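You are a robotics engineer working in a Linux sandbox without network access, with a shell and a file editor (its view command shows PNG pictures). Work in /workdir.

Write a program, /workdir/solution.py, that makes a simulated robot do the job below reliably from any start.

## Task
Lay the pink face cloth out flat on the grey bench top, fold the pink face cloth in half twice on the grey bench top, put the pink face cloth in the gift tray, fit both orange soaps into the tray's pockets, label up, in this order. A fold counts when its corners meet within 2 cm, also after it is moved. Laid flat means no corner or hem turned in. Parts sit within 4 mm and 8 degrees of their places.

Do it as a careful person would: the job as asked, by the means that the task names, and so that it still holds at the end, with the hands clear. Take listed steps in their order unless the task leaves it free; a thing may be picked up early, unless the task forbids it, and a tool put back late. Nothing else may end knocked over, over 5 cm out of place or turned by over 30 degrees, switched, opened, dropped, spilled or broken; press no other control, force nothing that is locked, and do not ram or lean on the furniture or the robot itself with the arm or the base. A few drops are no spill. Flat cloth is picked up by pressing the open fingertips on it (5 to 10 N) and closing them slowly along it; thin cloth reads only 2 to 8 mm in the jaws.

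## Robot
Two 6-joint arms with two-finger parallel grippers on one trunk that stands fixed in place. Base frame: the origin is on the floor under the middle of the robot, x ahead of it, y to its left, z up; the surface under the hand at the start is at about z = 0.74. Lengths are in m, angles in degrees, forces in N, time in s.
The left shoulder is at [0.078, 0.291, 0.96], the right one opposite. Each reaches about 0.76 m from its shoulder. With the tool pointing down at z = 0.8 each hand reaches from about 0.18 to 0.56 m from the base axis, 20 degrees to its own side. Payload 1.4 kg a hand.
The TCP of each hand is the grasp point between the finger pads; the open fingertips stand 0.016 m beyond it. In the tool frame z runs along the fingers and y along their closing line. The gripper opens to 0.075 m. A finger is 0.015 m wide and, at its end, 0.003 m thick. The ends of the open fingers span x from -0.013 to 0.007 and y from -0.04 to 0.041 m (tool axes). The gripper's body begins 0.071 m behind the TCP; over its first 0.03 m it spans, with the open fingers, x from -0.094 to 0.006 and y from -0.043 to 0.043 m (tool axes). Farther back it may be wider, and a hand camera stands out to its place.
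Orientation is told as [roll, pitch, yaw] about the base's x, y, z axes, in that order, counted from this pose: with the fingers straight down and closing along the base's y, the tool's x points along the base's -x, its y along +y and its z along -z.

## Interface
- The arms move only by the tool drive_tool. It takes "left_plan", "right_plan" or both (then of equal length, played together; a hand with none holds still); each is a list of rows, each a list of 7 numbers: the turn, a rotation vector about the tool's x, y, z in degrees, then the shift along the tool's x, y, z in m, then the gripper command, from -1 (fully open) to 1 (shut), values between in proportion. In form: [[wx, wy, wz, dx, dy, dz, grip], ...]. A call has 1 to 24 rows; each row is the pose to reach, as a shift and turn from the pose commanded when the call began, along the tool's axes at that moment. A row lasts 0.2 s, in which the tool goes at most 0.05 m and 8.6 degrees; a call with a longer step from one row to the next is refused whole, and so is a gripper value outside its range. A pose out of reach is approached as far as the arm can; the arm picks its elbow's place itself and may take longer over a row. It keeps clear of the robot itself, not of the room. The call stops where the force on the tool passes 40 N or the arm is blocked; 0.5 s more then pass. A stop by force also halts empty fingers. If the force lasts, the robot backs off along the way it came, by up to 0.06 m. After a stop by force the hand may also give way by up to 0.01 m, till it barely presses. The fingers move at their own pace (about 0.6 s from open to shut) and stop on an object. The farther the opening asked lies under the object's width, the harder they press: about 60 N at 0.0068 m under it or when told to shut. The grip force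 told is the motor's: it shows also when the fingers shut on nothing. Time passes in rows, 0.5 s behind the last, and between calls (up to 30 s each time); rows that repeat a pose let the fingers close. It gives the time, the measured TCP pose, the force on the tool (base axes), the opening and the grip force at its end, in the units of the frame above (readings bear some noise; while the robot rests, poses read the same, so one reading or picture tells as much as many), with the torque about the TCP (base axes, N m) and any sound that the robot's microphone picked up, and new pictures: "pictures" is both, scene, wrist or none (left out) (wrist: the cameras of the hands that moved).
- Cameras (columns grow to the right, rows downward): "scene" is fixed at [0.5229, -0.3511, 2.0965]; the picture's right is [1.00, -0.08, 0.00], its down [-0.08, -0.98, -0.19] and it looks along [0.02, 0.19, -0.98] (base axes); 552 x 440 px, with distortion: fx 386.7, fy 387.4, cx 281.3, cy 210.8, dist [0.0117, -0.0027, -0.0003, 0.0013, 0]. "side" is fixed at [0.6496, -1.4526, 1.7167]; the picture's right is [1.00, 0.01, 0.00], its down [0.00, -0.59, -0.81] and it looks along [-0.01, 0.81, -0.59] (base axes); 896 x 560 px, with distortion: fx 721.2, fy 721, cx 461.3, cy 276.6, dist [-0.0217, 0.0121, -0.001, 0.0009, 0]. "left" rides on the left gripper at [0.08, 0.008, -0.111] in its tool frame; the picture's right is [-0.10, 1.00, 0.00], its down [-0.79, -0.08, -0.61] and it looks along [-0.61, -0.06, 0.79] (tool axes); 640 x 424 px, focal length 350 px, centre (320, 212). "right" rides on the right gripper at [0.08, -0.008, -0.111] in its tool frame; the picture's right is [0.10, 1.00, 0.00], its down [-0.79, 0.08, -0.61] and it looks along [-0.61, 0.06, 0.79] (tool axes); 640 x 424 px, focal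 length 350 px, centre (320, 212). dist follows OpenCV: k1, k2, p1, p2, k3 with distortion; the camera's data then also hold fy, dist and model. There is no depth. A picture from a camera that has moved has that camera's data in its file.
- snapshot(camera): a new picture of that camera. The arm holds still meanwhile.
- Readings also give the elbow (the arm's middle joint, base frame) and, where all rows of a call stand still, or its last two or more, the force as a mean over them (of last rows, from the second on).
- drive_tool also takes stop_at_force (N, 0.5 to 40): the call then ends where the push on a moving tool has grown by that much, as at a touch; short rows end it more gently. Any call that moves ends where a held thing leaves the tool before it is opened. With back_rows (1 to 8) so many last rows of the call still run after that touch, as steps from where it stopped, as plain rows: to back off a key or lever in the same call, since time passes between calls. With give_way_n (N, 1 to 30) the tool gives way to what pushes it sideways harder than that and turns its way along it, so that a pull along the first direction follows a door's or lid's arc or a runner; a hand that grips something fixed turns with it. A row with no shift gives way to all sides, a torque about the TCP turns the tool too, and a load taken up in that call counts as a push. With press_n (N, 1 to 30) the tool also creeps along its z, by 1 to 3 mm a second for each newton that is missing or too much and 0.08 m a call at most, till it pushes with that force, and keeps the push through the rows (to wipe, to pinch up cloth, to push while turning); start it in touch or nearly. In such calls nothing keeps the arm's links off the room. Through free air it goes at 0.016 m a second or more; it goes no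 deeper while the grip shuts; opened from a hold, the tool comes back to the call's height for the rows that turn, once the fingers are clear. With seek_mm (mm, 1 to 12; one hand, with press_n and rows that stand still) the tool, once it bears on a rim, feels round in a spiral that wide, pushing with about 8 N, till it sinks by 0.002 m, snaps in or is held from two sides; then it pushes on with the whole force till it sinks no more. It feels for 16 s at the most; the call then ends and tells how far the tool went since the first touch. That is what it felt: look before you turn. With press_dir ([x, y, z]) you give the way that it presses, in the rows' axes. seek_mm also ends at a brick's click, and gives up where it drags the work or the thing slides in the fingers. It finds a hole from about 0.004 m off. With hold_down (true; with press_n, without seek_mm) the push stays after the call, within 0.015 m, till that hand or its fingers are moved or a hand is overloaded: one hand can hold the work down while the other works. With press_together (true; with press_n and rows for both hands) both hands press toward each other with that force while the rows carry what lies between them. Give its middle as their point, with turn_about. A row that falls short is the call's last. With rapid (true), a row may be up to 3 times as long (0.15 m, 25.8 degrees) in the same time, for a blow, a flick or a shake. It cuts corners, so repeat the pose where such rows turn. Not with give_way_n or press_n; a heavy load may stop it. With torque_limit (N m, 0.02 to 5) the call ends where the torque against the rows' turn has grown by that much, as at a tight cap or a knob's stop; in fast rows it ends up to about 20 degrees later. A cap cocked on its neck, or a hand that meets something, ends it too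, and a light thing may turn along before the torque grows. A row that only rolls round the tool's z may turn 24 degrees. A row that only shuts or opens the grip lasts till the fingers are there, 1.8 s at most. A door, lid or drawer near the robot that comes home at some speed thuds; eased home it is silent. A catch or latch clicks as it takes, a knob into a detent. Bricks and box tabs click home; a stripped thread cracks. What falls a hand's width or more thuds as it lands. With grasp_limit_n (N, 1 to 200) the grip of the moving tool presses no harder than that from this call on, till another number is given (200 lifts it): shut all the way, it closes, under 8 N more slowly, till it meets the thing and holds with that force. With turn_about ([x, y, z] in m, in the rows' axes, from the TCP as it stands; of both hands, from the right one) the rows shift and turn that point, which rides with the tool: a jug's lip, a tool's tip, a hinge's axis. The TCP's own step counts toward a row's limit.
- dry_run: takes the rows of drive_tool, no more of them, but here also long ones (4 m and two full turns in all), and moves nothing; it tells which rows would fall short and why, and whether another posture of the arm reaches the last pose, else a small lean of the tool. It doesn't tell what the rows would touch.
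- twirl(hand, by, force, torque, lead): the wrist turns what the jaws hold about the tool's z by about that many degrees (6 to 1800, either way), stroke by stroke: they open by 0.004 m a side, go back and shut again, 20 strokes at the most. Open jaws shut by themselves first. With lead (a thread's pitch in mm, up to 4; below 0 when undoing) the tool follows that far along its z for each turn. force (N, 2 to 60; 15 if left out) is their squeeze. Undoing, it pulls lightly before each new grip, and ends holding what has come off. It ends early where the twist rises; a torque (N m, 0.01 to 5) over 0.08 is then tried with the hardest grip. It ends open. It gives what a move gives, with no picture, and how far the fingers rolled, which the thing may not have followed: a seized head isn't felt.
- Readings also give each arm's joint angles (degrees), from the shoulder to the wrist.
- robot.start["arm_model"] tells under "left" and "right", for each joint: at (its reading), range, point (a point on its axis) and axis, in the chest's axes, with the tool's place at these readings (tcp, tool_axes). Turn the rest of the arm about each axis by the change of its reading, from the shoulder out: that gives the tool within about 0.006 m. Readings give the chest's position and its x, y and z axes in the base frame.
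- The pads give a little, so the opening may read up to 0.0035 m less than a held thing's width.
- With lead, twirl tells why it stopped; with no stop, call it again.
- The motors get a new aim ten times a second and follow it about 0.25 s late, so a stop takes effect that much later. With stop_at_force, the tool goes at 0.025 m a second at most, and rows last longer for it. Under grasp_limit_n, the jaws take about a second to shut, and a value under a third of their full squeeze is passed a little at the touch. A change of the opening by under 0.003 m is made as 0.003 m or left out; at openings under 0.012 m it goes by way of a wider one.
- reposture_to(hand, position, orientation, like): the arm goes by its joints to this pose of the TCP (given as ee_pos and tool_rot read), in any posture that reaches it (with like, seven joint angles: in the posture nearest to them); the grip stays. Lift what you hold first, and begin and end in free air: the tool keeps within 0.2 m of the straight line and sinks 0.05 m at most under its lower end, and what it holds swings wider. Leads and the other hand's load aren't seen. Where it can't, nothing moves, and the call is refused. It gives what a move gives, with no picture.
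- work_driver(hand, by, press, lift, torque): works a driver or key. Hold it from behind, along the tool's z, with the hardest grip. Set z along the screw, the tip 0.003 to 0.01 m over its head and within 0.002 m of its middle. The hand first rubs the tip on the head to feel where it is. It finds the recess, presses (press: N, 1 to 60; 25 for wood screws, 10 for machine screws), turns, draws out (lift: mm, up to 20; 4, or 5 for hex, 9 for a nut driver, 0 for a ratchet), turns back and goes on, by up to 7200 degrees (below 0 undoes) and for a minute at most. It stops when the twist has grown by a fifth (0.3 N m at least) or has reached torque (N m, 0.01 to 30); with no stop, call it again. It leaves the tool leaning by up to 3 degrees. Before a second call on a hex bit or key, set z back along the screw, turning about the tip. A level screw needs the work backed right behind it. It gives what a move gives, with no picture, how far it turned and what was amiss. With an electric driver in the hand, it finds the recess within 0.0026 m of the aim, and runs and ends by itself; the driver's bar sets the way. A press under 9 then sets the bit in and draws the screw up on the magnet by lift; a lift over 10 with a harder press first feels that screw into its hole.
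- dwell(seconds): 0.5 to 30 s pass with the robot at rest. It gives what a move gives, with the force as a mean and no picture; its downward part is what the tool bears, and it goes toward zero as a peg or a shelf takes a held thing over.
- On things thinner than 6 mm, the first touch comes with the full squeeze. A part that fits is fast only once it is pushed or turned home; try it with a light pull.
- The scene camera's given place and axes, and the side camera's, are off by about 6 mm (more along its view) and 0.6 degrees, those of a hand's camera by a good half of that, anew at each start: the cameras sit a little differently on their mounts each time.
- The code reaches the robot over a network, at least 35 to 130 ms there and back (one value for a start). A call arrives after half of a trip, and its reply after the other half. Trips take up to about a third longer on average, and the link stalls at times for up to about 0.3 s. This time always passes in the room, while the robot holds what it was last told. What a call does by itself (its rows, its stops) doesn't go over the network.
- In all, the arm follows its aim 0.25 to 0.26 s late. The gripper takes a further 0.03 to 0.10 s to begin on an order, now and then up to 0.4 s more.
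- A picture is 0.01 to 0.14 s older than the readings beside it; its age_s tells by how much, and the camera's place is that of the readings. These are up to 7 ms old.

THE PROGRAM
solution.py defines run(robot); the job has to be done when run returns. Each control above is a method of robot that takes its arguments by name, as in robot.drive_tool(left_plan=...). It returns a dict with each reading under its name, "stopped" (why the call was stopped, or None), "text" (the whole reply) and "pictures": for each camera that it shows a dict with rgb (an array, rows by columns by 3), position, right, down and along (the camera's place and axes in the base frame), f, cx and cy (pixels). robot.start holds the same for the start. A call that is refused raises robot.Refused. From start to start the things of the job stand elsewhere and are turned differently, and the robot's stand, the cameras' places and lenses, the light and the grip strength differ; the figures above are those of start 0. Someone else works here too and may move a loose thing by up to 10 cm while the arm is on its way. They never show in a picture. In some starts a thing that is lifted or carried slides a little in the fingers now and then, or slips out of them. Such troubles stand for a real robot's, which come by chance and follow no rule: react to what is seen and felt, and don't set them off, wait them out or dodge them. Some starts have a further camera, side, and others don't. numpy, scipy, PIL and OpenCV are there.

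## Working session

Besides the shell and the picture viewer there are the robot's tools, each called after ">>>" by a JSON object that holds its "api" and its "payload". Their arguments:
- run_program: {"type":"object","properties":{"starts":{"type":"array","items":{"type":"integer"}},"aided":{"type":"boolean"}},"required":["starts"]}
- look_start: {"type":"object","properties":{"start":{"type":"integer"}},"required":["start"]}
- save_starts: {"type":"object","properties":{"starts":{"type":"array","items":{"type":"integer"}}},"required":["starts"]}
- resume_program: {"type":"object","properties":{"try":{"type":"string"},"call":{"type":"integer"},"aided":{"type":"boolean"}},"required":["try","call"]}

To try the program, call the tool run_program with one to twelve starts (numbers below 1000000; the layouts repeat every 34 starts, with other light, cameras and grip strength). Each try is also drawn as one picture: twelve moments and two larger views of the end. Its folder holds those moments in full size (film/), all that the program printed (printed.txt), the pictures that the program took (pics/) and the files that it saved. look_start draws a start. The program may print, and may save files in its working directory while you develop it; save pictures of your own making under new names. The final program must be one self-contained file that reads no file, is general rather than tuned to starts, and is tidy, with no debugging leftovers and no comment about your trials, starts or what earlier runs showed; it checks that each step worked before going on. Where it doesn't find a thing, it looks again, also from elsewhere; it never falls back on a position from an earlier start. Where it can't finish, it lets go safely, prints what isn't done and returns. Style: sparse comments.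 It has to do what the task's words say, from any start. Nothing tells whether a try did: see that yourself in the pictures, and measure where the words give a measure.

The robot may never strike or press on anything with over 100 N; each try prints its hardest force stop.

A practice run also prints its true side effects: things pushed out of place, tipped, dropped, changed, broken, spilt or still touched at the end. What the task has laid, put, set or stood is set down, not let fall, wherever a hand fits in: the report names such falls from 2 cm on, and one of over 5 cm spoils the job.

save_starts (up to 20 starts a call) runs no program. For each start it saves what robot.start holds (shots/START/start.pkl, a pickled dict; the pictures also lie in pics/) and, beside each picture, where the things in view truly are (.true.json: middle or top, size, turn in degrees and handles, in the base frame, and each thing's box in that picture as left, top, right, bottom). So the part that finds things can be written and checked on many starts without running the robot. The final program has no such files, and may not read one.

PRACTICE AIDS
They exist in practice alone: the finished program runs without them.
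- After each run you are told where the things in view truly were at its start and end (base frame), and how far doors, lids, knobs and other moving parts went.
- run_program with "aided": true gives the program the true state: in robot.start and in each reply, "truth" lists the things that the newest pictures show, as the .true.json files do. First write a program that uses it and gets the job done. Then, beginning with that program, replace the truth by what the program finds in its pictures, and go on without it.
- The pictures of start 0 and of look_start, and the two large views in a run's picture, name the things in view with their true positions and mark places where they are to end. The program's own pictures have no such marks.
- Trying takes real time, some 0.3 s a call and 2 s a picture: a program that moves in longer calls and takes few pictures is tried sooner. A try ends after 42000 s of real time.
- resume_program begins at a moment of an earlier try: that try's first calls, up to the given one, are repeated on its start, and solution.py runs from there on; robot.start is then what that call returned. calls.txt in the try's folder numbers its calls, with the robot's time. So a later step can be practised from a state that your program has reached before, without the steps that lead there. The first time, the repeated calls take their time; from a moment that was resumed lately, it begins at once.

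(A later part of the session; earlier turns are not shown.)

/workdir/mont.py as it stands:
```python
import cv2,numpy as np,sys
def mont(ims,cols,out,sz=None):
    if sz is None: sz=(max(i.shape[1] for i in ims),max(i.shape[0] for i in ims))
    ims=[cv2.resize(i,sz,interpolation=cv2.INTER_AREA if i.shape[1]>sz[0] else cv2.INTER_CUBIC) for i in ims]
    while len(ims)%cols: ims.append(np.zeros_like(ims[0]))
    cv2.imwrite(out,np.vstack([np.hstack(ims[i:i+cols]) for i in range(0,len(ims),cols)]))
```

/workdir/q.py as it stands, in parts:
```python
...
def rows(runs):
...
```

>>> {"api": "run_program", "payload": {"starts": [749,750,752,754,756,758,759,761,762,764,768,771], "aided": true}}

```text
start 749: the program ran to its end; ended at 257 s after 202 calls; force stops 0; side effects: none; picture: runs/074_start749/film.png
truly, at the start (base frame, m): pink face cloth middle [0.524, 0.221, 0.757], its own corners [[0.512, 0.242, 0.743], [0.402, 0.179, 0.75], [0.479, 0.116, 0.748], [0.617, 0.178, 0.743]], 40% lying open; grey bench top top [0.545, -0.18, 0.74], turned -90.0 degrees; gift tray top [0.403, -0.284, 0.745], turned -84.0 degrees; wooden gift tray middle [0.407, -0.315, 0.756], turned -84.0 degrees; lemongrass guest soap middle [0.24, -0.281, 0.754], turned -90.0 degrees; lemongrass guest soap middle [0.24, -0.359, 0.754], turned -90.0 degrees; white soap tray middle [0.24, -0.32, 0.744], turned -90.0 degrees
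truly, at the end (base frame, m): pink face cloth middle [0.404, -0.302, 0.759], its own corners [[0.477, -0.335, 0.766], [0.475, -0.357, 0.757], [0.477, -0.345, 0.753], [0.475, -0.342, 0.748]], 26% lying open; grey bench top top [0.545, -0.18, 0.74], turned -90.0 degrees; gift tray top [0.403, -0.284, 0.745], turned -84.0 degrees; wooden gift tray middle [0.407, -0.315, 0.756], turned -84.0 degrees; lemongrass guest soap middle [0.24, -0.281, 0.754], turned -90.0 degrees; lemongrass guest soap middle [0.24, -0.359, 0.754], turned -90.0 degrees; white soap tray middle [0.24, -0.32, 0.744], turned -90.0 degrees

start 750: the program ran to its end; ended at 223 s after 163 calls; force stops 0; side effects: none; picture: runs/074_start750/film.png
truly, at the start (base frame, m): pink face cloth middle [0.692, 0.328, 0.758], its own corners [[0.685, 0.354, 0.743], [0.561, 0.329, 0.745], [0.607, 0.318, 0.764], [0.762, 0.249, 0.743]], 36% lying open; grey bench top top [0.595, -0.13, 0.74], turned -90.0 degrees; gift tray top [0.57, -0.204, 0.745], turned 169.0 degrees; wooden gift tray middle [0.54, -0.198, 0.756], turned 169.0 degrees; lemongrass guest soap middle [0.282, -0.236, 0.754], turned -97.0 degrees; lemongrass guest soap middle [0.273, -0.313, 0.754], turned -97.0 degrees; white soap tray middle [0.277, -0.274, 0.744], turned -97.0 degrees
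truly, at the end (base frame, m): pink face cloth middle [0.579, -0.215, 0.76], its own corners [[0.62, -0.29, 0.766], [0.619, -0.296, 0.752], [0.632, -0.286, 0.749], [0.634, -0.274, 0.748]], 25% lying open; grey bench top top [0.595, -0.13, 0.74], turned -90.0 degrees; gift tray top [0.57, -0.204, 0.745], turned 169.0 degrees; wooden gift tray middle [0.54, -0.198, 0.756], turned 169.0 degrees; lemongrass guest soap middle [0.282, -0.236, 0.754], turned -97.0 degrees; lemongrass guest soap middle [0.273, -0.313, 0.754], turned -97.0 degrees; white soap tray middle [0.277, -0.274, 0.744], turned -97.0 degrees

start 752: the program ran to its end; ended at 211 s after 173 calls; force stops 0; side effects: none; picture: runs/074_start752/film.png
truly, at the start (base frame, m): pink face cloth middle [0.625, 0.208, 0.755], its own corners [[0.624, 0.242, 0.742], [0.502, 0.247, 0.746], [0.527, 0.112, 0.743], [0.686, 0.118, 0.743]], 48% lying open; grey bench top top [0.545, -0.18, 0.74], turned -90.0 degrees; gift tray top [0.438, -0.208, 0.745], turned -79.0 degrees; wooden gift tray middle [0.444, -0.238, 0.756], turned -79.0 degrees; lemongrass guest soap middle [0.237, -0.267, 0.754], turned -87.0 degrees; lemongrass guest soap middle [0.241, -0.345, 0.754], turned -87.0 degrees; white soap tray middle [0.239, -0.306, 0.744], turned -87.0 degrees
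truly, at the end (base frame, m): pink face cloth middle [0.433, -0.218, 0.759], its own corners [[0.508, -0.244, 0.768], [0.514, -0.258, 0.765], [0.516, -0.26, 0.751], [0.505, -0.26, 0.748]], 26% lying open; grey bench top top [0.545, -0.18, 0.74], turned -90.0 degrees; gift tray top [0.438, -0.208, 0.745], turned -79.0 degrees; wooden gift tray middle [0.444, -0.238, 0.756], turned -79.0 degrees; lemongrass guest soap middle [0.237, -0.267, 0.754], turned -87.0 degrees; lemongrass guest soap middle [0.241, -0.345, 0.754], turned -87.0 degrees; white soap tray middle [0.239, -0.306, 0.744], turned -87.0 degrees

start 754: the program ran to its end; ended at 247 s after 188 calls; force stops 0; side effects: none; picture: runs/074_start754/film.png
truly, at the start (base frame, m): pink face cloth middle [0.563, 0.284, 0.758], its own corners [[0.553, 0.309, 0.742], [0.437, 0.252, 0.745], [0.486, 0.219, 0.762], [0.647, 0.232, 0.743]], 38% lying open; grey bench top top [0.545, -0.18, 0.74], turned -90.0 degrees; gift tray top [0.489, -0.25, 0.745], turned -167.0 degrees; wooden gift tray middle [0.459, -0.257, 0.756], turned -167.0 degrees; lemongrass guest soap middle [0.235, -0.226, 0.754], turned -102.0 degrees; lemongrass guest soap middle [0.219, -0.302, 0.754], turned -102.0 degrees; white soap tray middle [0.227, -0.264, 0.744], turned -102.0 degrees
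truly, at the end (base frame, m): pink face cloth middle [0.494, -0.255, 0.761], its own corners [[0.573, -0.27, 0.769], [0.572, -0.288, 0.76], [0.574, -0.294, 0.752], [0.567, -0.301, 0.748]], 26% lying open; grey bench top top [0.545, -0.18, 0.74], turned -90.0 degrees; gift tray top [0.489, -0.25, 0.745], turned -167.0 degrees; wooden gift tray middle [0.459, -0.257, 0.756], turned -167.0 degrees; lemongrass guest soap middle [0.235, -0.226, 0.754], turned -102.0 degrees; lemongrass guest soap middle [0.219, -0.302, 0.754], turned -102.0 degrees; white soap tray middle [0.227, -0.264, 0.744], turned -102.0 degrees

start 756: the program ran to its end; ended at 252 s after 204 calls; force stops 0; side effects: none; picture: runs/074_start756/film.png
truly, at the start (base frame, m): pink face cloth middle [0.598, 0.228, 0.756], its own corners [[0.598, 0.267, 0.743], [0.469, 0.212, 0.75], [0.531, 0.127, 0.745], [0.693, 0.175, 0.744]], 43% lying open; grey bench top top [0.545, -0.18, 0.74], turned -90.0 degrees; gift tray top [0.481, -0.342, 0.745], turned 159.0 degrees; wooden gift tray middle [0.452, -0.33, 0.756], turned 159.0 degrees; lemongrass guest soap middle [0.235, -0.284, 0.754], turned -98.0 degrees; lemongrass guest soap middle [0.224, -0.362, 0.754], turned -98.0 degrees; white soap tray middle [0.23, -0.323, 0.744], turned -98.0 degrees
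truly, at the end (base frame, m): pink face cloth middle [0.478, -0.359, 0.761], its own corners [[0.53, -0.424, 0.765], [0.517, -0.438, 0.763], [0.516, -0.44, 0.75], [0.515, -0.431, 0.748]], 25% lying open; grey bench top top [0.545, -0.18, 0.74], turned -90.0 degrees; gift tray top [0.481, -0.342, 0.745], turned 159.0 degrees; wooden gift tray middle [0.452, -0.33, 0.756], turned 159.0 degrees; lemongrass guest soap middle [0.235, -0.284, 0.754], turned -98.0 degrees; lemongrass guest soap middle [0.224, -0.362, 0.754], turned -98.0 degrees; white soap tray middle [0.23, -0.323, 0.744], turned -98.0 degrees

start 758: the program ran to its end; ended at 237 s after 185 calls; force stops 0; side effects: none; picture: runs/074_start758/film.png
truly, at the start (base frame, m): pink face cloth middle [0.613, 0.449, 0.758], its own corners [[0.604, 0.473, 0.743], [0.485, 0.457, 0.745], [0.521, 0.416, 0.761], [0.678, 0.367, 0.743]], 39% lying open; grey bench top top [0.595, -0.03, 0.74], turned -90.0 degrees; gift tray top [0.557, -0.184, 0.745], turned -140.0 degrees; wooden gift tray middle [0.534, -0.204, 0.756], turned -140.0 degrees; lemongrass guest soap middle [0.284, -0.128, 0.754], turned -98.0 degrees; lemongrass guest soap middle [0.274, -0.206, 0.754], turned -98.0 degrees; white soap tray middle [0.279, -0.167, 0.744], turned -98.0 degrees
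truly, at the end (base frame, m): pink face cloth middle [0.551, -0.196, 0.759], its own corners [[0.57, -0.277, 0.765], [0.555, -0.287, 0.761], [0.554, -0.289, 0.748], [0.555, -0.276, 0.748]], 26% lying open; grey bench top top [0.595, -0.03, 0.74], turned -90.0 degrees; gift tray top [0.557, -0.184, 0.745], turned -140.0 degrees; wooden gift tray middle [0.534, -0.204, 0.756], turned -140.0 degrees; lemongrass guest soap middle [0.284, -0.128, 0.754], turned -98.0 degrees; lemongrass guest soap middle [0.274, -0.206, 0.754], turned -98.0 degrees; white soap tray middle [0.279, -0.167, 0.744], turned -98.0 degrees

start 759: the program ran to its end; ended at 223 s after 175 calls; force stops 0; side effects: none; picture: runs/074_start759/film.png
truly, at the start (base frame, m): pink face cloth middle [0.587, 0.236, 0.757], its own corners [[0.582, 0.262, 0.743], [0.458, 0.246, 0.749], [0.508, 0.158, 0.747], [0.655, 0.157, 0.743]], 40% lying open; grey bench top top [0.595, -0.18, 0.74], turned -90.0 degrees; gift tray top [0.488, -0.293, 0.745], turned -78.0 degrees; wooden gift tray middle [0.495, -0.323, 0.756], turned -78.0 degrees; lemongrass guest soap middle [0.3, -0.281, 0.754], turned -99.0 degrees; lemongrass guest soap middle [0.289, -0.358, 0.754], turned -99.0 degrees; white soap tray middle [0.295, -0.319, 0.744], turned -99.0 degrees
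truly, at the end (base frame, m): pink face cloth middle [0.484, -0.304, 0.762], its own corners [[0.559, -0.329, 0.766], [0.551, -0.353, 0.755], [0.556, -0.348, 0.748], [0.555, -0.338, 0.748]], 24% lying open; grey bench top top [0.595, -0.18, 0.74], turned -90.0 degrees; gift tray top [0.488, -0.293, 0.745], turned -78.0 degrees; wooden gift tray middle [0.495, -0.323, 0.756], turned -78.0 degrees; lemongrass guest soap middle [0.3, -0.281, 0.754], turned -99.0 degrees; lemongrass guest soap middle [0.289, -0.358, 0.754], turned -99.0 degrees; white soap tray middle [0.295, -0.319, 0.744], turned -99.0 degrees

start 761: the program ran to its end; ended at 247 s after 186 calls; force stops 0; side effects: none; picture: runs/074_start761/film.png
truly, at the start (base frame, m): pink face cloth middle [0.623, 0.338, 0.757], its own corners [[0.614, 0.366, 0.743], [0.495, 0.32, 0.747], [0.549, 0.249, 0.746], [0.71, 0.28, 0.743]], 41% lying open; grey bench top top [0.645, -0.13, 0.74], turned -90.0 degrees; gift tray top [0.522, -0.146, 0.745], turned -79.0 degrees; wooden gift tray middle [0.527, -0.177, 0.756], turned -79.0 degrees; lemongrass guest soap middle [0.336, -0.182, 0.754], turned -106.0 degrees; lemongrass guest soap middle [0.314, -0.257, 0.754], turned -106.0 degrees; white soap tray middle [0.325, -0.219, 0.744], turned -106.0 degrees
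truly, at the end (base frame, m): pink face cloth middle [0.536, -0.167, 0.759], its own corners [[0.606, -0.2, 0.767], [0.607, -0.219, 0.758], [0.623, -0.211, 0.75], [0.604, -0.215, 0.748]], 26% lying open; grey bench top top [0.645, -0.13, 0.74], turned -90.0 degrees; gift tray top [0.522, -0.146, 0.745], turned -79.0 degrees; wooden gift tray middle [0.527, -0.177, 0.756], turned -79.0 degrees; lemongrass guest soap middle [0.336, -0.182, 0.754], turned -106.0 degrees; lemongrass guest soap middle [0.314, -0.257, 0.754], turned -106.0 degrees; white soap tray middle [0.325, -0.219, 0.744], turned -106.0 degrees

start 762: the program ran to its end; ended at 215 s after 170 calls; force stops 0; side effects: none; picture: runs/074_start762/film.png
truly, at the start (base frame, m): pink face cloth middle [0.64, 0.214, 0.755], its own corners [[0.641, 0.245, 0.742], [0.519, 0.257, 0.746], [0.534, 0.127, 0.743], [0.698, 0.119, 0.743]], 48% lying open; grey bench top top [0.645, -0.23, 0.74], turned -90.0 degrees; gift tray top [0.6, -0.412, 0.745], turned 135.0 degrees; wooden gift tray middle [0.578, -0.39, 0.756], turned 135.0 degrees; lemongrass guest soap middle [0.33, -0.295, 0.754], turned -91.0 degrees; lemongrass guest soap middle [0.328, -0.373, 0.754], turned -91.0 degrees; white soap tray middle [0.329, -0.334, 0.744], turned -91.0 degrees
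truly, at the end (base frame, m): pink face cloth middle [0.595, -0.418, 0.76], its own corners [[0.603, -0.504, 0.767], [0.591, -0.507, 0.758], [0.592, -0.507, 0.751], [0.598, -0.5, 0.748]], 25% lying open; grey bench top top [0.645, -0.23, 0.74], turned -90.0 degrees; gift tray top [0.6, -0.412, 0.745], turned 135.0 degrees; wooden gift tray middle [0.578, -0.39, 0.756], turned 135.0 degrees; lemongrass guest soap middle [0.33, -0.295, 0.754], turned -91.0 degrees; lemongrass guest soap middle [0.328, -0.373, 0.754], turned -91.0 degrees; white soap tray middle [0.329, -0.334, 0.744], turned -91.0 degrees

start 764: the program ran to its end; ended at 296 s after 225 calls; force stops 0; side effects: none; picture: runs/074_start764/film.png
truly, at the start (base frame, m): pink face cloth middle [0.574, 0.228, 0.759], its own corners [[0.565, 0.249, 0.743], [0.452, 0.186, 0.745], [0.502, 0.161, 0.762], [0.665, 0.179, 0.744]], 36% lying open; grey bench top top [0.595, -0.23, 0.74], turned -90.0 degrees; gift tray top [0.531, -0.44, 0.745], turned -158.0 degrees; wooden gift tray middle [0.502, -0.452, 0.756], turned -158.0 degrees; lemongrass guest soap middle [0.29, -0.331, 0.754], turned -90.0 degrees; lemongrass guest soap middle [0.29, -0.409, 0.754], turned -90.0 degrees; white soap tray middle [0.29, -0.37, 0.744], turned -90.0 degrees
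truly, at the end (base frame, m): pink face cloth middle [0.521, -0.448, 0.759], its own corners [[0.509, -0.53, 0.765], [0.488, -0.529, 0.764], [0.48, -0.531, 0.749], [0.49, -0.526, 0.748]], 27% lying open; grey bench top top [0.595, -0.23, 0.74], turned -90.0 degrees; gift tray top [0.531, -0.44, 0.745], turned -158.0 degrees; wooden gift tray middle [0.502, -0.452, 0.756], turned -158.0 degrees; lemongrass guest soap middle [0.29, -0.331, 0.754], turned -90.0 degrees; lemongrass guest soap middle [0.29, -0.409, 0.754], turned -90.0 degrees; white soap tray middle [0.29, -0.37, 0.744], turned -90.0 degrees

start 768: the program ran to its end; ended at 230 s after 172 calls; force stops 0; side effects: none; picture: runs/074_start768/film.png
truly, at the start (base frame, m): pink face cloth middle [0.581, 0.247, 0.755], its own corners [[0.58, 0.279, 0.742], [0.459, 0.284, 0.748], [0.482, 0.154, 0.743], [0.641, 0.157, 0.743]], 47% lying open; grey bench top top [0.595, -0.18, 0.74], turned -90.0 degrees; gift tray top [0.473, -0.265, 0.745], turned -90.0 degrees; wooden gift tray middle [0.473, -0.296, 0.756], turned -90.0 degrees; lemongrass guest soap middle [0.282, -0.262, 0.754], turned -102.0 degrees; lemongrass guest soap middle [0.266, -0.338, 0.754], turned -102.0 degrees; white soap tray middle [0.274, -0.3, 0.744], turned -102.0 degrees
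truly, at the end (base frame, m): pink face cloth middle [0.474, -0.288, 0.76], its own corners [[0.546, -0.337, 0.767], [0.539, -0.347, 0.761], [0.535, -0.349, 0.748], [0.54, -0.339, 0.748]], 26% lying open; grey bench top top [0.595, -0.18, 0.74], turned -90.0 degrees; gift tray top [0.473, -0.265, 0.745], turned -90.0 degrees; wooden gift tray middle [0.473, -0.296, 0.756], turned -90.0 degrees; lemongrass guest soap middle [0.282, -0.262, 0.754], turned -102.0 degrees; lemongrass guest soap middle [0.266, -0.338, 0.754], turned -102.0 degrees; white soap tray middle [0.274, -0.3, 0.744], turned -102.0 degrees

start 771: the program ran to its end; ended at 224 s after 183 calls; force stops 0; side effects: none; picture: runs/074_start771/film.png
truly, at the start (base frame, m): pink face cloth middle [0.656, 0.208, 0.756], its own corners [[0.648, 0.233, 0.743], [0.528, 0.194, 0.746], [0.586, 0.108, 0.744], [0.743, 0.146, 0.743]], 42% lying open; grey bench top top [0.595, -0.23, 0.74], turned -90.0 degrees; gift tray top [0.546, -0.365, 0.745], turned -137.0 degrees; wooden gift tray middle [0.523, -0.386, 0.756], turned -137.0 degrees; lemongrass guest soap middle [0.285, -0.326, 0.754], turned -90.0 degrees; lemongrass guest soap middle [0.285, -0.404, 0.754], turned -90.0 degrees; white soap tray middle [0.285, -0.365, 0.744], turned -90.0 degrees
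truly, at the end (base frame, m): pink face cloth middle [0.538, -0.371, 0.759], its own corners [[0.567, -0.452, 0.765], [0.547, -0.46, 0.761], [0.54, -0.462, 0.749], [0.545, -0.454, 0.748]], 26% lying open; grey bench top top [0.595, -0.23, 0.74], turned -90.0 degrees; gift tray top [0.546, -0.365, 0.745], turned -137.0 degrees; wooden gift tray middle [0.523, -0.386, 0.756], turned -137.0 degrees; lemongrass guest soap middle [0.285, -0.326, 0.754], turned -90.0 degrees; lemongrass guest soap middle [0.285, -0.404, 0.754], turned -90.0 degrees; white soap tray middle [0.285, -0.365, 0.744], turned -90.0 degrees
```

```bash
cd /workdir; python3 q.py 074; grep -h "ST pressed" runs/074*/log.txt | cut -c1-70
```

```text
074_749 f1   4 -11   8 -10 |f2 -11  -5 -11  -1   6   2 m18 |d   8   3  -4   2   1  -4 M22 |held  -5  -3 -10  -1 -14   5 w11.3 ez12 ar0.256 W:again W:again
074_750 f1   1 -14   6 -13 |f2 -12  -4 -20   3  -9   7 m20 |d   0   3  -5   7 -10   3 M27 |held  -6  -1 -11   4 -23  12 w13.3 ez4 ar0.259
074_752 f1  11  -1   3  -7 |f2   0 -11   0  -4  14   3 m20 |d  -2   0   0  -5   1  -9 M18 |held  -7 -10 -21   4 -12  -1 w11.2 ez8 ar0.257
074_754 f1   6  -6  -4  -8 |f2  -5  -6  -5   0  10  -4 m15 |d  10  -2  17  -8  19  -8 M32 |held  -2  -6 -12   0  -5  -3 w11.5 ez8 ar0.255 -:level right  1:level left - 1:again
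074_756 f1   6  -6   0 -14 |f2  -6  -7  -3  -3  10  -5 m15 |d  -2   3  -3  -1   2  -7 M21 |held  -8  -6 -21   6 -14  -7 w11.0 ez0 ar0.251 2:thin 0.0058
074_758 f1   9  -7   6  -9 |f2  -9 -10  -7  -8   6  -4 m16 |d   0   1   0   0   5  -6 M20 |held  -7 -11 -18  -5 -11  -5 w12.0 ez8 ar0.274
074_759 f1  -4 -12   0 -14 |f2 -11   3 -10   4   5   3 m16 |d   1  -2  -4   3   3  -9 M25 |held  -7   3 -13   7 -19   2 w10.3 ez4 ar0.239 W:again
074_761 f1  14  -3   3  -6 |f2  -5 -16 -11   3   2   5 m22 |d   6  -3   7  -5  13  -9 M20 |held  -8 -16  -7  -2 -15   2 w10.6 ez4 ar0.276
074_762 f1   1 -12   2 -16 |f2 -12  -2  -9  -4   2  -1 m14 |d   3   1  -1   4  -1  -5 M12 |held  -7   0 -16   1 -19   0 w10.2 ez5 ar0.266
074_764 f1   1 -10   2 -12 |f2 -10  -1 -10   3   6   1 m16 |d  -1   0   7  -5  11 -11 M29 |held  -7  -2 -20   6 -14  -3 w10.9 ez6 ar0.263 -:doubled -:doubled 1:again
074_768 f1  -2 -12   3 -15 |f2 -11   2  -9   1  -1   1 m11 |d   1   4   1   1   3  -7 M16 |held  -1  -2 -16   7 -13   2 w11.0 ez4 ar0.254 1:again
074_771 f1   1  -8  -1 -12 |f2  -7  -2  -8   0   8  -4 m17 |d  -2   0   5  -6   9 -11 M29 |held  -6  -1 -16   4 -11  -4 w11.4 ez7 ar0.265 -:level right  W:again
f1   [4.0, -8.5, 2.3, -11.3] [5.1, 3.8, 3.2, 3.1]
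f2   [-8.2, -4.9, -8.6, -0.5, 4.9, 0.3] [3.5, 5.3, 4.7, 3.5, 5.7, 3.8]
d    [1.8, 0.7, 1.7, -1.1, 4.7, -6.9] [3.9, 2.2, 6.1, 4.5, 7.2, 3.6]
fin  [-6.4, -4.2, -6.9, -1.6, 9.6, -6.6] [5.1, 6.3, 8.7, 5.7, 11.2, 6.2]
bed  [-89.9, 59.7, -76.8, 73.5] [6.9, 5.7, 8.2, 6.9]
fin CD [-16.5   5. ] [4.8 4.3] CB [-0.5  2.7] [6.6 5.8] ok 5 of 12
ST pressed B[-11, -5] C[-8, 1] D[7, 6] max=21 z [3, 13, 30, 26] A [67,
ST pressed B[-10, -6] C[-7, 1] D[9, 4] max=21 z [3, 14, 30, 26] A [66,
ST pressed B[-11, -6] C[-10, 0] D[8, 4] max=21 z [3, 10, 26, 27] A [66
ST pressed B[-12, -4] C[-19, 3] D[-6, 6] max=19 z [3, 11, 22, 25] A [5
ST pressed B[0, -10] C[2, -4] D[19, 3] max=23 z [3, 11, 27, 25] A [5, 
ST pressed B[-5, -6] C[-2, 0] D[14, -2] max=19 z [3, 12, 27, 25] A [-6
ST pressed B[-6, -7] C[0, -2] D[15, -6] max=21 z [3, 7, 28, 26] A [-8,
ST pressed B[-8, -11] C[-3, -7] D[10, -6] max=18 z [3, 9, 28, 23] A [9
ST pressed B[-10, 2] C[-7, 4] D[12, 0] max=22 z [3, 14, 23, 26] A [27,
ST pressed B[-11, 3] C[-9, 5] D[10, 1] max=21 z [3, 13, 22, 29] A [27,
ST pressed B[-4, -15] C[-8, 4] D[7, 3] max=21 z [3, 3, 24, 23] A [8, -
ST pressed B[-11, -1] C[-6, -3] D[7, -2] max=18 z [3, 12, 22, 25] A [1
ST pressed B[-9, 0] C[-7, 4] D[14, -4] max=23 z [6, 13, 28, 26] A [-27
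ST pressed B[-11, 2] C[-7, 2] D[5, 0] max=16 z [3, 14, 24, 32] A [-12,
ST pressed B[-7, -2] C[-5, 1] D[14, -5] max=22 z [3, 11, 23, 25] A [-2
ST pressed B[-7, -2] C[-5, 0] D[16, -8] max=24 z [3, 11, 22, 27] A [-2
```

```bash
cd /workdir; cat mm.py; for s in 754 764 771 750 762; do echo == $s; sed -n '/^STOW/,$p' runs/074_start$s/log.txt | grep -E "ST |pinch|carry|gauge|LEVEL|BED|tray" | cut -c1-170; ls runs/074_start$s/pics | grep png | tail -7 | tr '\n' ' '; echo; done
```

```text
import cv2,sys
from mont import mont
ims=[]
for a in sys.argv[2:]:
    run,*ns=a.split(',')
    for n in ns:
        import glob
        f=glob.glob(f'runs/{run}/pics/{n}*.png')[0]; im=cv2.imread(f)
        if 'scene' in f:
            import numpy as np
            h=cv2.cvtColor(im,cv2.COLOR_BGR2LAB)[...,1].astype(int); h=cv2.blur(h.astype(np.float32),(15,15)); y,x=np.unravel_index(h.argmax(),h.shape)
            im=cv2.resize(cv2.getRectSubPix(im,(150,100),(float(x),float(y))),(640,424),interpolation=cv2.INTER_CUBIC)
        elif 'side' not in f: im=im[::-1,::-1].copy()
        cv2.putText(im,run[4:]+' '+n,(3,24),0,0.8,(0,0,255),2); ims.append(im)
mont(ims,int(sys.argv[1]),'v/m0.png',(400,265))
== 754
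  tray [14.795 -8.423  2.355] {'rough': 0.76, 'tray': [0.71, 1.0, 1.0, 1.0, 1.0, 1.0, 1.0, 1.0, 1.0, 1.0]}
ST pressed B[-5, -6] C[-2, 0] D[14, -2] max=19 z [3, 12, 27, 25] A [-6, -499] top 40 t=218
  gauge r in=-4.3 side=-0.7 level=11.3
  LEVEL r layers=4 bench=7.0 step=10.5 trim=1.2
  pinch   t=222 r p=[0.465 0.072 0.766] e=[  2.  -13.5   8.1] rot=[40. -8. -4.] F=[ -7. -11.  19.] w=0.0115 ff=58.1
ST held B[-2, -6] C[-12, 0] D[-5, -3] max=12 z [3, 13, 29, 37] A [28, -507] top 42 t=224
  carry   t=226 r p=[0.464 0.118 0.933] e=[ 4.3  1.4 -3.2] rot=[ 42. -11.  -4.] F=[ 1. -0. -3.] w=0.0109 ff=55.2
  carry   t=230 r p=[ 0.449 -0.247  0.94 ] e=[-1.6 -5.1 -6.2] rot=[40. -9.  2.] F=[-10.   4.  -2.] w=0.0109 ff=54.5
  tray now [-0.08   0.306  0.159] {'rough': 1.08, 'tray': (1.08, 0.6333747743817505)}
  carry   t=235 r p=[ 0.524 -0.278  0.806] e=[-4.2 -4.4 -6.6] rot=[40. -9.  2.] F=[-12.   6.   1.] w=0.0109 ff=54.8
  carry   t=237 r p=[ 0.535 -0.27   0.794] e=[-2.4  4.1  3.6] rot=[ 33. -11.   4.] F=[11. -2. -2.] w=0.0109 ff=54.9
ST down B[-1, -7] C[-9, -1] D[-2, -5] max=10 z [29, 41, 58, 64] A [-379, -488] top 71 t=238
  carry   t=240 r p=[ 0.539 -0.285  0.788] e=[ 2.3 -0.6  0.2] rot=[  8. -14.  10.] F=[12. -0. -2.] w=0.0665 ff=0.0
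  carry   t=242 r p=[ 0.538 -0.286  0.831] e=[ 1.1 -0.9 -3.6] rot=[  8. -14.  10.] F=[-1. -0. -3.] w=0.0665 ff=0.1
ST stow B[5, -8] C[12, -8] D[29, -12] max=32 z [8, 12, 20, 29] A [-414, -491] top 54 t=247
BED along -91.0 59.0 across -77.0 76.0 area 0.255 overhang -0.007 tray [ 0.461 -0.245]
END 246.6  tray [0.459, -0.257] -167.0
187_right.png 193_right.png 195_right.png 201_scene.png 206_right.png 211_right.png 216_scene.png 
== 764
  tray [ -1.759 -12.269  -2.764] {'rough': 1.45, 'tray': [0.99]}
ST pressed B[-9, 0] C[-7, 4] D[14, -4] max=23 z [6, 13, 28, 26] A [-27, -468] top 41 t=268
  gauge r in=-1.2 side=1.3 level=11.0
  LEVEL r layers=4 bench=2.7 step=9.2 trim=0.1
  pinch   t=272 r p=[0.448 0.037 0.76 ] e=[ 0.4 -6.   6.4] rot=[40. -2. -4.] F=[-6. -6. 14.] w=0.0109 ff=53.7
ST held B[-7, -2] C[-20, 6] D[-14, -3] max=21 z [10, 18, 31, 38] A [33, -470] top 46 t=273
  carry   t=276 r p=[0.451 0.069 0.929] e=[ 4.6 -4.3 -3.4] rot=[40. -4. -4.] F=[ 0. -2. -5.] w=0.0105 ff=53.9
  carry   t=281 r p=[ 0.53  -0.406  0.943] e=[-2.6 -0.7  0.6] rot=[ 40.  -6. -73.] F=[-9.  4. -2.] w=0.0102 ff=52.8
  tray now None {'rough': 0.85, 'tray': (0.85, 0.48234409546462176)}
  carry   t=285 r p=[ 0.512 -0.484  0.809] e=[0.3 1.9 0.7] rot=[ 40.  -6. -73.] F=[-7.  6.  2.] w=0.0102 ff=53.6
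  carry   t=287 r p=[ 0.518 -0.496  0.793] e=[ 6.3 -1.   7. ] rot=[ 32.  -6. -72.] F=[-9.  6.  2.] w=0.0099 ff=52.5
ST down B[-6, -3] C[-15, 8] D[-10, -7] max=17 z [36, 46, 60, 66] A [325, -653] top 69 t=288
  carry   t=290 r p=[ 0.502 -0.497  0.786] e=[ 0.2 -1.7  2.7] rot=[  7.  -6. -71.] F=[-11.   6.   1.] w=0.0663 ff=0.2
  carry   t=292 r p=[ 0.503 -0.497  0.83 ] e=[ 1.2 -1.3  0.2] rot=[  7.  -6. -71.] F=[-1. -0. -4.] w=0.0663 ff=0.1
ST stow B[-11, -1] C[-3, -2] D[17, -10] max=29 z [8, 9, 24, 25] A [283, -661] top 46 t=296
BED along -97.0 57.0 across -82.0 70.0 area 0.263 overhang -0.001 tray [ 0.5   -0.428]
END 295.8  tray [0.502, -0.452] -158.0
227_right.png 233_right.png 235_right.png 241_scene.png 246_right.png 251_right.png 256_scene.png 
== 771
  tray [  9.828 -27.812  -1.756] {'rough': 0.97, 'tray': [0.64, 0.99, 0.99, 0.99, 0.99, 0.99, 0.99, 0.99, 0.99, 0.99]}
ST pressed B[-7, -2] C[-5, 1] D[14, -5] max=22 z [3, 11, 23, 25] A [-24, -469] top 40 t=191
  gauge r in=-6.3 side=-0.3 level=12.1
ST pressed B[-7, -2] C[-5, 0] D[16, -8] max=24 z [3, 11, 22, 27] A [-24, -469] top 39 t=196
  gauge r in=-2.7 side=-0.8 level=12.0
  LEVEL r layers=4 bench=9.7 step=11.2 trim=1.7
  pinch   t=200 r p=[0.44  0.092 0.767] e=[ 1.3 -9.8  6.6] rot=[42. -9. -0.] F=[-6. -7. 15.] w=0.0114 ff=51.3
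ST held B[-6, -1] C[-16, 4] D[-11, -4] max=16 z [5, 14, 25, 32] A [12, -478] top 43 t=201
  carry   t=204 r p=[0.437 0.128 0.934] e=[ 3.2 -3.7 -4.6] rot=[ 42. -11.  -0.] F=[ 0. -0. -5.] w=0.0108 ff=48.4
  carry   t=209 r p=[ 0.528 -0.337  0.944] e=[-2.2 -1.1 -5.8] rot=[ 42. -12. -52.] F=[-10.   5.  -2.] w=0.0105 ff=47.1
  tray now [-0.118  0.35   0.136] {'rough': 0.58, 'tray': (0.58, 0.6833257789714872)}
  carry   t=213 r p=[ 0.544 -0.416  0.811] e=[-3.9  0.9 -4.8] rot=[ 42. -11. -52.] F=[-8.  6.  1.] w=0.0105 ff=46.7
  carry   t=215 r p=[ 0.552 -0.423  0.795] e=[-0.3  2.   1.6] rot=[ 34. -12. -50.] F=[-9.  4.  2.] w=0.0105 ff=46.8
ST down B[-6, -1] C[-13, 3] D[-8, -6] max=13 z [31, 42, 54, 60] A [82, -707] top 68 t=216
  carry   t=218 r p=[ 0.539 -0.432  0.79 ] e=[-5.2 -1.5 -1.9] rot=[  9. -13. -46.] F=[-11.   4.   1.] w=0.066 ff=0.1
  carry   t=220 r p=[ 0.54  -0.432  0.835] e=[-3.3 -1.9 -3.7] rot=[  9. -14. -46.] F=[ 0. -0. -4.] w=0.066 ff=0.0
ST stow B[-9, -2] C[-3, -6] D[17, -15] max=29 z [8, 9, 21, 25] A [45, -708] top 48 t=224
BED along -84.0 70.0 across -75.0 83.0 area 0.265 overhang -0.011 tray [ 0.547 -0.39 ]
END 224.1  tray [0.523, -0.386] -137.0
182_right.png 187_right.png 189_right.png 195_scene.png 200_right.png 206_right.png 210_scene.png 
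== 750
  tray [ 5.629  4.894 -8.657] {'rough': 1.42, 'tray': [1.0]}
ST pressed B[-12, -4] C[-19, 3] D[-6, 6] max=19 z [3, 11, 22, 25] A [52, -462] top 42 t=193
  gauge r in=2.4 side=3.0 level=9.5
  LEVEL r layers=4 bench=3.2 step=8.9 trim=-0.1
  pinch   t=198 r p=[0.431 0.043 0.758] e=[  0.8 -15.7   3.9] rot=[ 39. -10.  -9.] F=[ -6. -11.  18.] w=0.0133 ff=49.9
ST held B[-6, -1] C[-11, 4] D[-23, 12] max=26 z [8, 15, 21, 51] A [37, -467] top 51 t=199
  carry   t=202 r p=[0.431 0.088 0.927] e=[ 2.3 -1.  -5.9] rot=[ 41. -12.  -8.] F=[-0. -1. -5.] w=0.0125 ff=47.9
  carry   t=205 r p=[ 0.54  -0.177  0.937] e=[ 1.1 -2.2 -3.9] rot=[ 40. -13. -23.] F=[-11.   1.  -3.] w=0.0121 ff=45.8
  tray now [ 0.362  0.135 -0.672] {'rough': 1.03, 'tray': (1.03, 0.6603822604030649)}
  carry   t=210 r p=[ 0.595 -0.236  0.805] e=[-0.9  0.1 -2.4] rot=[ 40. -12. -23.] F=[-11.   4.   1.] w=0.0121 ff=45.7
  carry   t=212 r p=[ 0.604 -0.238  0.786] e=[-0.5  2.9  1.8] rot=[ 32. -14. -21.] F=[-13.   1.   2.] w=0.0121 ff=45.5
ST down B[-4, -3] C[-8, 3] D[-16, 11] max=19 z [30, 39, 48, 79] A [-102, -669] top 79 t=213
  carry   t=215 r p=[ 0.601 -0.249  0.784] e=[1.4 0.9 2.6] rot=[  8. -16. -15.] F=[-17.  -1.   1.] w=0.0655 ff=0.0
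  carry   t=217 r p=[ 0.6   -0.25   0.822] e=[ 0.1 -0.4 -6.6] rot=[  7. -15. -15.] F=[-2. -0. -4.] w=0.0655 ff=0.0
ST stow B[-12, -1] C[-25, 10] D[-19, 10] max=27 z [8, 9, 12, 26] A [-128, -679] top 47 t=223
BED along -86.0 57.0 across -82.0 60.0 area 0.259 overhang -0.009 tray [ 0.539 -0.191]
END 222.8  tray [0.54, -0.198] 169.0
160_right.png 166_right.png 169_right.png 174_scene.png 179_right.png 185_right.png 189_scene.png 
== 762
  tray [-5.576 -6.43  -7.814] {'rough': 1.42, 'tray': [1.0]}
ST pressed B[-11, -1] C[-6, -3] D[7, -2] max=18 z [3, 12, 22, 25] A [11, -466] top 43 t=184
  gauge r in=-0.8 side=-0.6 level=8.2
  LEVEL r layers=4 bench=4.3 step=8.3 trim=-0.5
  pinch   t=189 r p=[0.444 0.097 0.759] e=[ 6.3 -3.9  4.6] rot=[ 42. -17.  -9.] F=[-5. -7. 14.] w=0.0102 ff=56.3
ST held B[-7, 0] C[-16, 1] D[-19, 0] max=19 z [8, 17, 28, 44] A [52, -472] top 46 t=190
  carry   t=193 r p=[0.436 0.131 0.926] e=[ 1.9 -0.9 -7. ] rot=[ 41. -17.  -8.] F=[-1. -2. -4.] w=0.0102 ff=56.0
  carry   t=198 r p=[ 0.587 -0.376  0.94 ] e=[ 1.5 -3.  -0.7] rot=[ 42. -18. -58.] F=[-10.   4.  -2.] w=0.0102 ff=54.5
  tray now [ 0.588  0.475 -0.118] {'rough': 1.02, 'tray': (1.02, 0.7634441541142274)}
  carry   t=203 r p=[ 0.602 -0.456  0.807] e=[ 0.7 -0.6  0.5] rot=[ 42. -18. -58.] F=[-10.   7.   1.] w=0.0102 ff=55.3
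  carry   t=205 r p=[ 0.61  -0.458  0.789] e=[4.4 5.1 5.4] rot=[ 34. -20. -55.] F=[-12.   6.   1.] w=0.0099 ff=55.2
ST down B[-6, -3] C[-12, -2] D[-14, -4] max=15 z [36, 46, 57, 73] A [101, -773] top 73 t=205
  carry   t=208 r p=[ 0.598 -0.469  0.782] e=[ 1.5 -0.2  1.7] rot=[  8. -22. -47.] F=[-14.   4.   0.] w=0.0666 ff=0.1
  carry   t=210 r p=[ 0.598 -0.469  0.821] e=[ 0.8 -0.4 -6.2] rot=[  7. -22. -47.] F=[-1.  0. -4.] w=0.0666 ff=0.0
ST stow B[-9, -1] C[-10, 0] D[1, -6] max=12 z [8, 11, 18, 27] A [60, -777] top 48 t=214
BED along -88.0 59.0 across -79.0 66.0 area 0.266 overhang -0.009 tray [ 0.589 -0.413]
END 214.5  tray [0.578, -0.39] 135.0
168_right.png 173_right.png 176_right.png 181_scene.png 186_right.png 192_right.png 196_scene.png 
```

```bash
cd /workdir; python3 mm.py 4 074_start754,195,206,211,216 074_start764,235,246,251,256 074_start771,189,200,206,210 074_start762,176,186,192,196; ls runs/074_start754/film; python3 - <<'E'
from q import rows,np
R=[c for c in rows(['068','074']) if 'stow' in c]
for c in sorted(R,key=lambda c:(c['stow']-c['fold2'])[4]):
    print(c['name'],'f2',c['fold2'].astype(int),'held',c['held'].astype(int),'down-held',(c['down']-c['held']).astype(int),'fin',c['stow'].astype(int),'dD',int((c['stow']-c['fold2'])[4]),'z',c['downz'],c['stowz'],c['bed'][:4])
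E
```

```text
00_0s.png
01_19s.png
02_50s.png
03_69s.png
04_87s.png
05_99s.png
06_125s.png
07_151s.png
08_168s.png
09_197s.png
10_230s.png
11_247s.png
074_750 f2 [-12  -4 -20   3  -9   7] held [ -6  -1 -11   4 -23  12] down-held [ 2 -2  3 -1  7 -1] fin [-12  -1 -25  10 -19  10] dD -10 z [30.0, 39.0, 48.0, 79.0] [8.0, 9.0, 12.0, 26.0] [-86.0, 57.0, -82.0, 60.0]
068_712 f2 [-14   0 -16   2   1  21] held [ -2   0  -8   2 -10  12] down-held [ 1 -1  3 -1  4 -2] fin [-12   2 -18   4  -6  11] dD -7 z [28.0, 42.0, 51.0, 64.0] [8.0, 8.0, 14.0, 27.0] [-88.0, 53.0, -82.0, 60.0]
068_711 f2 [-6 -3 -6 -3 10  3] held [ 1 -8 -6 -9 -2 -6] down-held [ 6  8 13  5 12  4] fin [ -8  -7 -12 -11   4 -11] dD -6 z [8.0, 27.0, 39.0, 57.0] [8.0, 9.0, 12.0, 28.0] [-85.0, 62.0, -88.0, 67.0]
068_720 f2 [-10  -8 -11   5   3  11] held [  8 -15  -4  -4  -8   0] down-held [-2  2  2  2  2  1] fin [-11  -9 -16   2   0   0] dD -3 z [23.0, 33.0, 49.0, 64.0] [8.0, 8.0, 15.0, 30.0] [-87.0, 48.0, -84.0, 66.0]
074_762 f2 [-12  -2  -9  -4   2  -1] held [ -7   0 -16   1 -19   0] down-held [ 1 -3  4 -3  5 -4] fin [ -9  -1 -10   0   1  -6] dD -1 z [36.0, 46.0, 57.0, 73.0] [8.0, 11.0, 18.0, 27.0] [-88.0, 59.0, -79.0, 66.0]
068_713 f2 [-7 -4 -7 -1  7 14] held [ -6  -5 -16  -1 -11   4] down-held [ 2 -1  4  1  4 -2] fin [-10  -5  -7  -9   7  -2] dD 0 z [30.0, 37.0, 51.0, 58.0] [8.0, 8.0, 18.0, 27.0] [-96.0, 47.0, -68.0, 84.0]
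068_707 f2 [ -7 -12  -5 -11   7   3] held [  0 -12 -14 -11 -17  -2] down-held [-1 -1  2  0  4 -1] fin [-10 -14  -8 -13   8  -9] dD 1 z [36.0, 36.0, 56.0, 69.0] [8.0, 8.0, 16.0, 26.0] [-93.0, 46.0, -77.0, 67.0]
068_708 f2 [-17   7 -13   7  -4   5] held [ -2   6 -23   7 -16   3] down-held [ 4  0  9 -1  9 -4] fin [-10   4 -10   2  -3   1] dD 1 z [24.0, 38.0, 67.0, 65.0] [8.0, 10.0, 30.0, 36.0] [-94.0, 62.0, -102.0, 62.0]
074_749 f2 [-11  -5 -11  -1   6   2] held [ -5  -3 -10  -1 -14   5] down-held [ 1 -1  3 -3  5 -3] fin [ -3  -2 -15   1   7  -2] dD 1 z [26.0, 33.0, 50.0, 65.0] [8.0, 13.0, 17.0, 26.0] [-90.0, 65.0, -68.0, 79.0]
074_752 f2 [  0 -11   0  -4  14   3] held [ -7 -10 -21   4 -12  -1] down-held [ 1  0  5 -2  4 -2] fin [ -2 -11   0  -9  15  -6] dD 1 z [27.0, 33.0, 56.0, 54.0] [8.0, 11.0, 25.0, 28.0] [-89.0, 68.0, -69.0, 85.0]
074_756 f2 [-6 -7 -3 -3 10 -5] held [ -8  -6 -21   6 -14  -7] down-held [3 0 5 1 4 0] fin [ -8  -4  -6  -4  12 -12] dD 2 z [39.0, 47.0, 66.0, 66.0] [8.0, 10.0, 23.0, 25.0] [-85.0, 54.0, -79.0, 70.0]
074_759 f2 [-11   3 -10   4   5   3] held [ -7   3 -13   7 -19   2] down-held [ 1 -1  2  1  4  0] fin [-10   1 -14   7   8  -6] dD 3 z [34.0, 42.0, 50.0, 68.0] [8.0, 8.0, 15.0, 26.0] [-77.0, 61.0, -60.0, 79.0]
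074_768 f2 [-11   2  -9   1  -1   1] held [ -1  -2 -16   7 -13   2] down-held [2 0 4 5 5 0] fin [-10   6  -8   2   2  -6] dD 3 z [29.0, 42.0, 68.0, 72.0] [8.0, 8.0, 21.0, 27.0] [-89.0, 55.0, -73.0, 71.0]
068_710 f2 [-16  -1 -17   7  -6  17] held [ -5  -4 -11   1 -21   9] down-held [ 1 -1  2  0  6  0] fin [-11  -3 -16   5  -2   9] dD 4 z [25.0, 29.0, 44.0, 67.0] [8.0, 8.0, 18.0, 31.0] [-93.0, 46.0, -77.0, 66.0]
068_716 f2 [-11  -8 -12  -1  -1   6] held [ -7  -8 -11   1 -23   4] down-held [ 2  1  3 -1  7  0] fin [ -6 -11  -9  -1   3  -6] dD 4 z [34.0, 46.0, 52.0, 72.0] [8.0, 10.0, 17.0, 28.0] [-97.0, 44.0, -82.0, 57.0]
068_718 f2 [-13  -6 -13   9  -1  10] held [ -4  -8  -9   8 -15  10] down-held [ 2 -1  4 -2  7 -3] fin [ -7  -8 -11   5   4   2] dD 5 z [20.0, 34.0, 45.0, 61.0] [8.0, 11.0, 19.0, 30.0] [-90.0, 54.0, -83.0, 75.0]
074_758 f2 [ -9 -10  -7  -8   6  -4] held [ -7 -11 -18  -5 -11  -5] down-held [ 2  1  5  3  3 -4] fin [ -9  -9  -7  -8  11 -10] dD 5 z [29.0, 37.0, 54.0, 59.0] [8.0, 8.0, 21.0, 25.0] [-102.0, 62.0, -87.0, 72.0]
074_771 f2 [-7 -2 -8  0  8 -4] held [ -6  -1 -16   4 -11  -4] down-held [ 0  0  3 -1  3 -2] fin [ -9  -2  -3  -6  17 -15] dD 9 z [31.0, 42.0, 54.0, 60.0] [8.0, 9.0, 21.0, 25.0] [-84.0, 70.0, -75.0, 83.0]
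074_764 f2 [-10  -1 -10   3   6   1] held [ -7  -2 -20   6 -14  -3] down-held [ 1 -1  5  2  4 -4] fin [-11  -1  -3  -2  17 -10] dD 11 z [36.0, 46.0, 60.0, 66.0] [8.0, 9.0, 24.0, 25.0] [-97.0, 57.0, -82.0, 70.0]
068_715 f2 [-12  -4  -8  -2   7  -2] held [ -3  -5 -11   0  -8  -3] down-held [ 3 -2  5 -3  5 -5] fin [-3 -6 -4 -6 19 -9] dD 12 z [25.0, 42.0, 54.0, 64.0] [8.0, 12.0, 21.0, 24.0] [-89.0, 53.0, -75.0, 76.0]
074_761 f2 [ -5 -16 -11   3   2   5] held [ -8 -16  -7  -2 -15   2] down-held [-4  1 -1  1  2  1] fin [  1 -19  -4  -2  15  -4] dD 13 z [19.0, 30.0, 49.0, 67.0] [8.0, 10.0, 18.0, 27.0] [-101.0, 49.0, -91.0, 71.0]
068_706 f2 [-14   1 -11  -1  -6  17] held [ -4   1 -22   2 -16  14] down-held [-1  0  1  2  3  1] fin [-9  7 -5 -4  8  3] dD 14 z [35.0, 42.0, 68.0, 74.0] [8.0, 8.0, 21.0, 27.0] [-106.0, 38.0, -78.0, 62.0]
068_709 f2 [-13   4 -10   9   1  13] held [  0   0 -15   7  -6   4] down-held [2 1 3 2 4 1] fin [-5  3 -1  2 15 -2] dD 14 z [25.0, 41.0, 63.0, 59.0] [8.0, 29.0, 33.0, 33.0] [-95.0, 43.0, -67.0, 72.0]
074_754 f2 [-5 -6 -5  0 10 -4] held [ -2  -6 -12   0  -5  -3] down-held [ 1 -1  3 -1  3 -2] fin [  5  -8  12  -8  29 -12] dD 19 z [29.0, 41.0, 58.0, 64.0] [8.0, 12.0, 20.0, 29.0] [-91.0, 59.0, -77.0, 76.0]
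```

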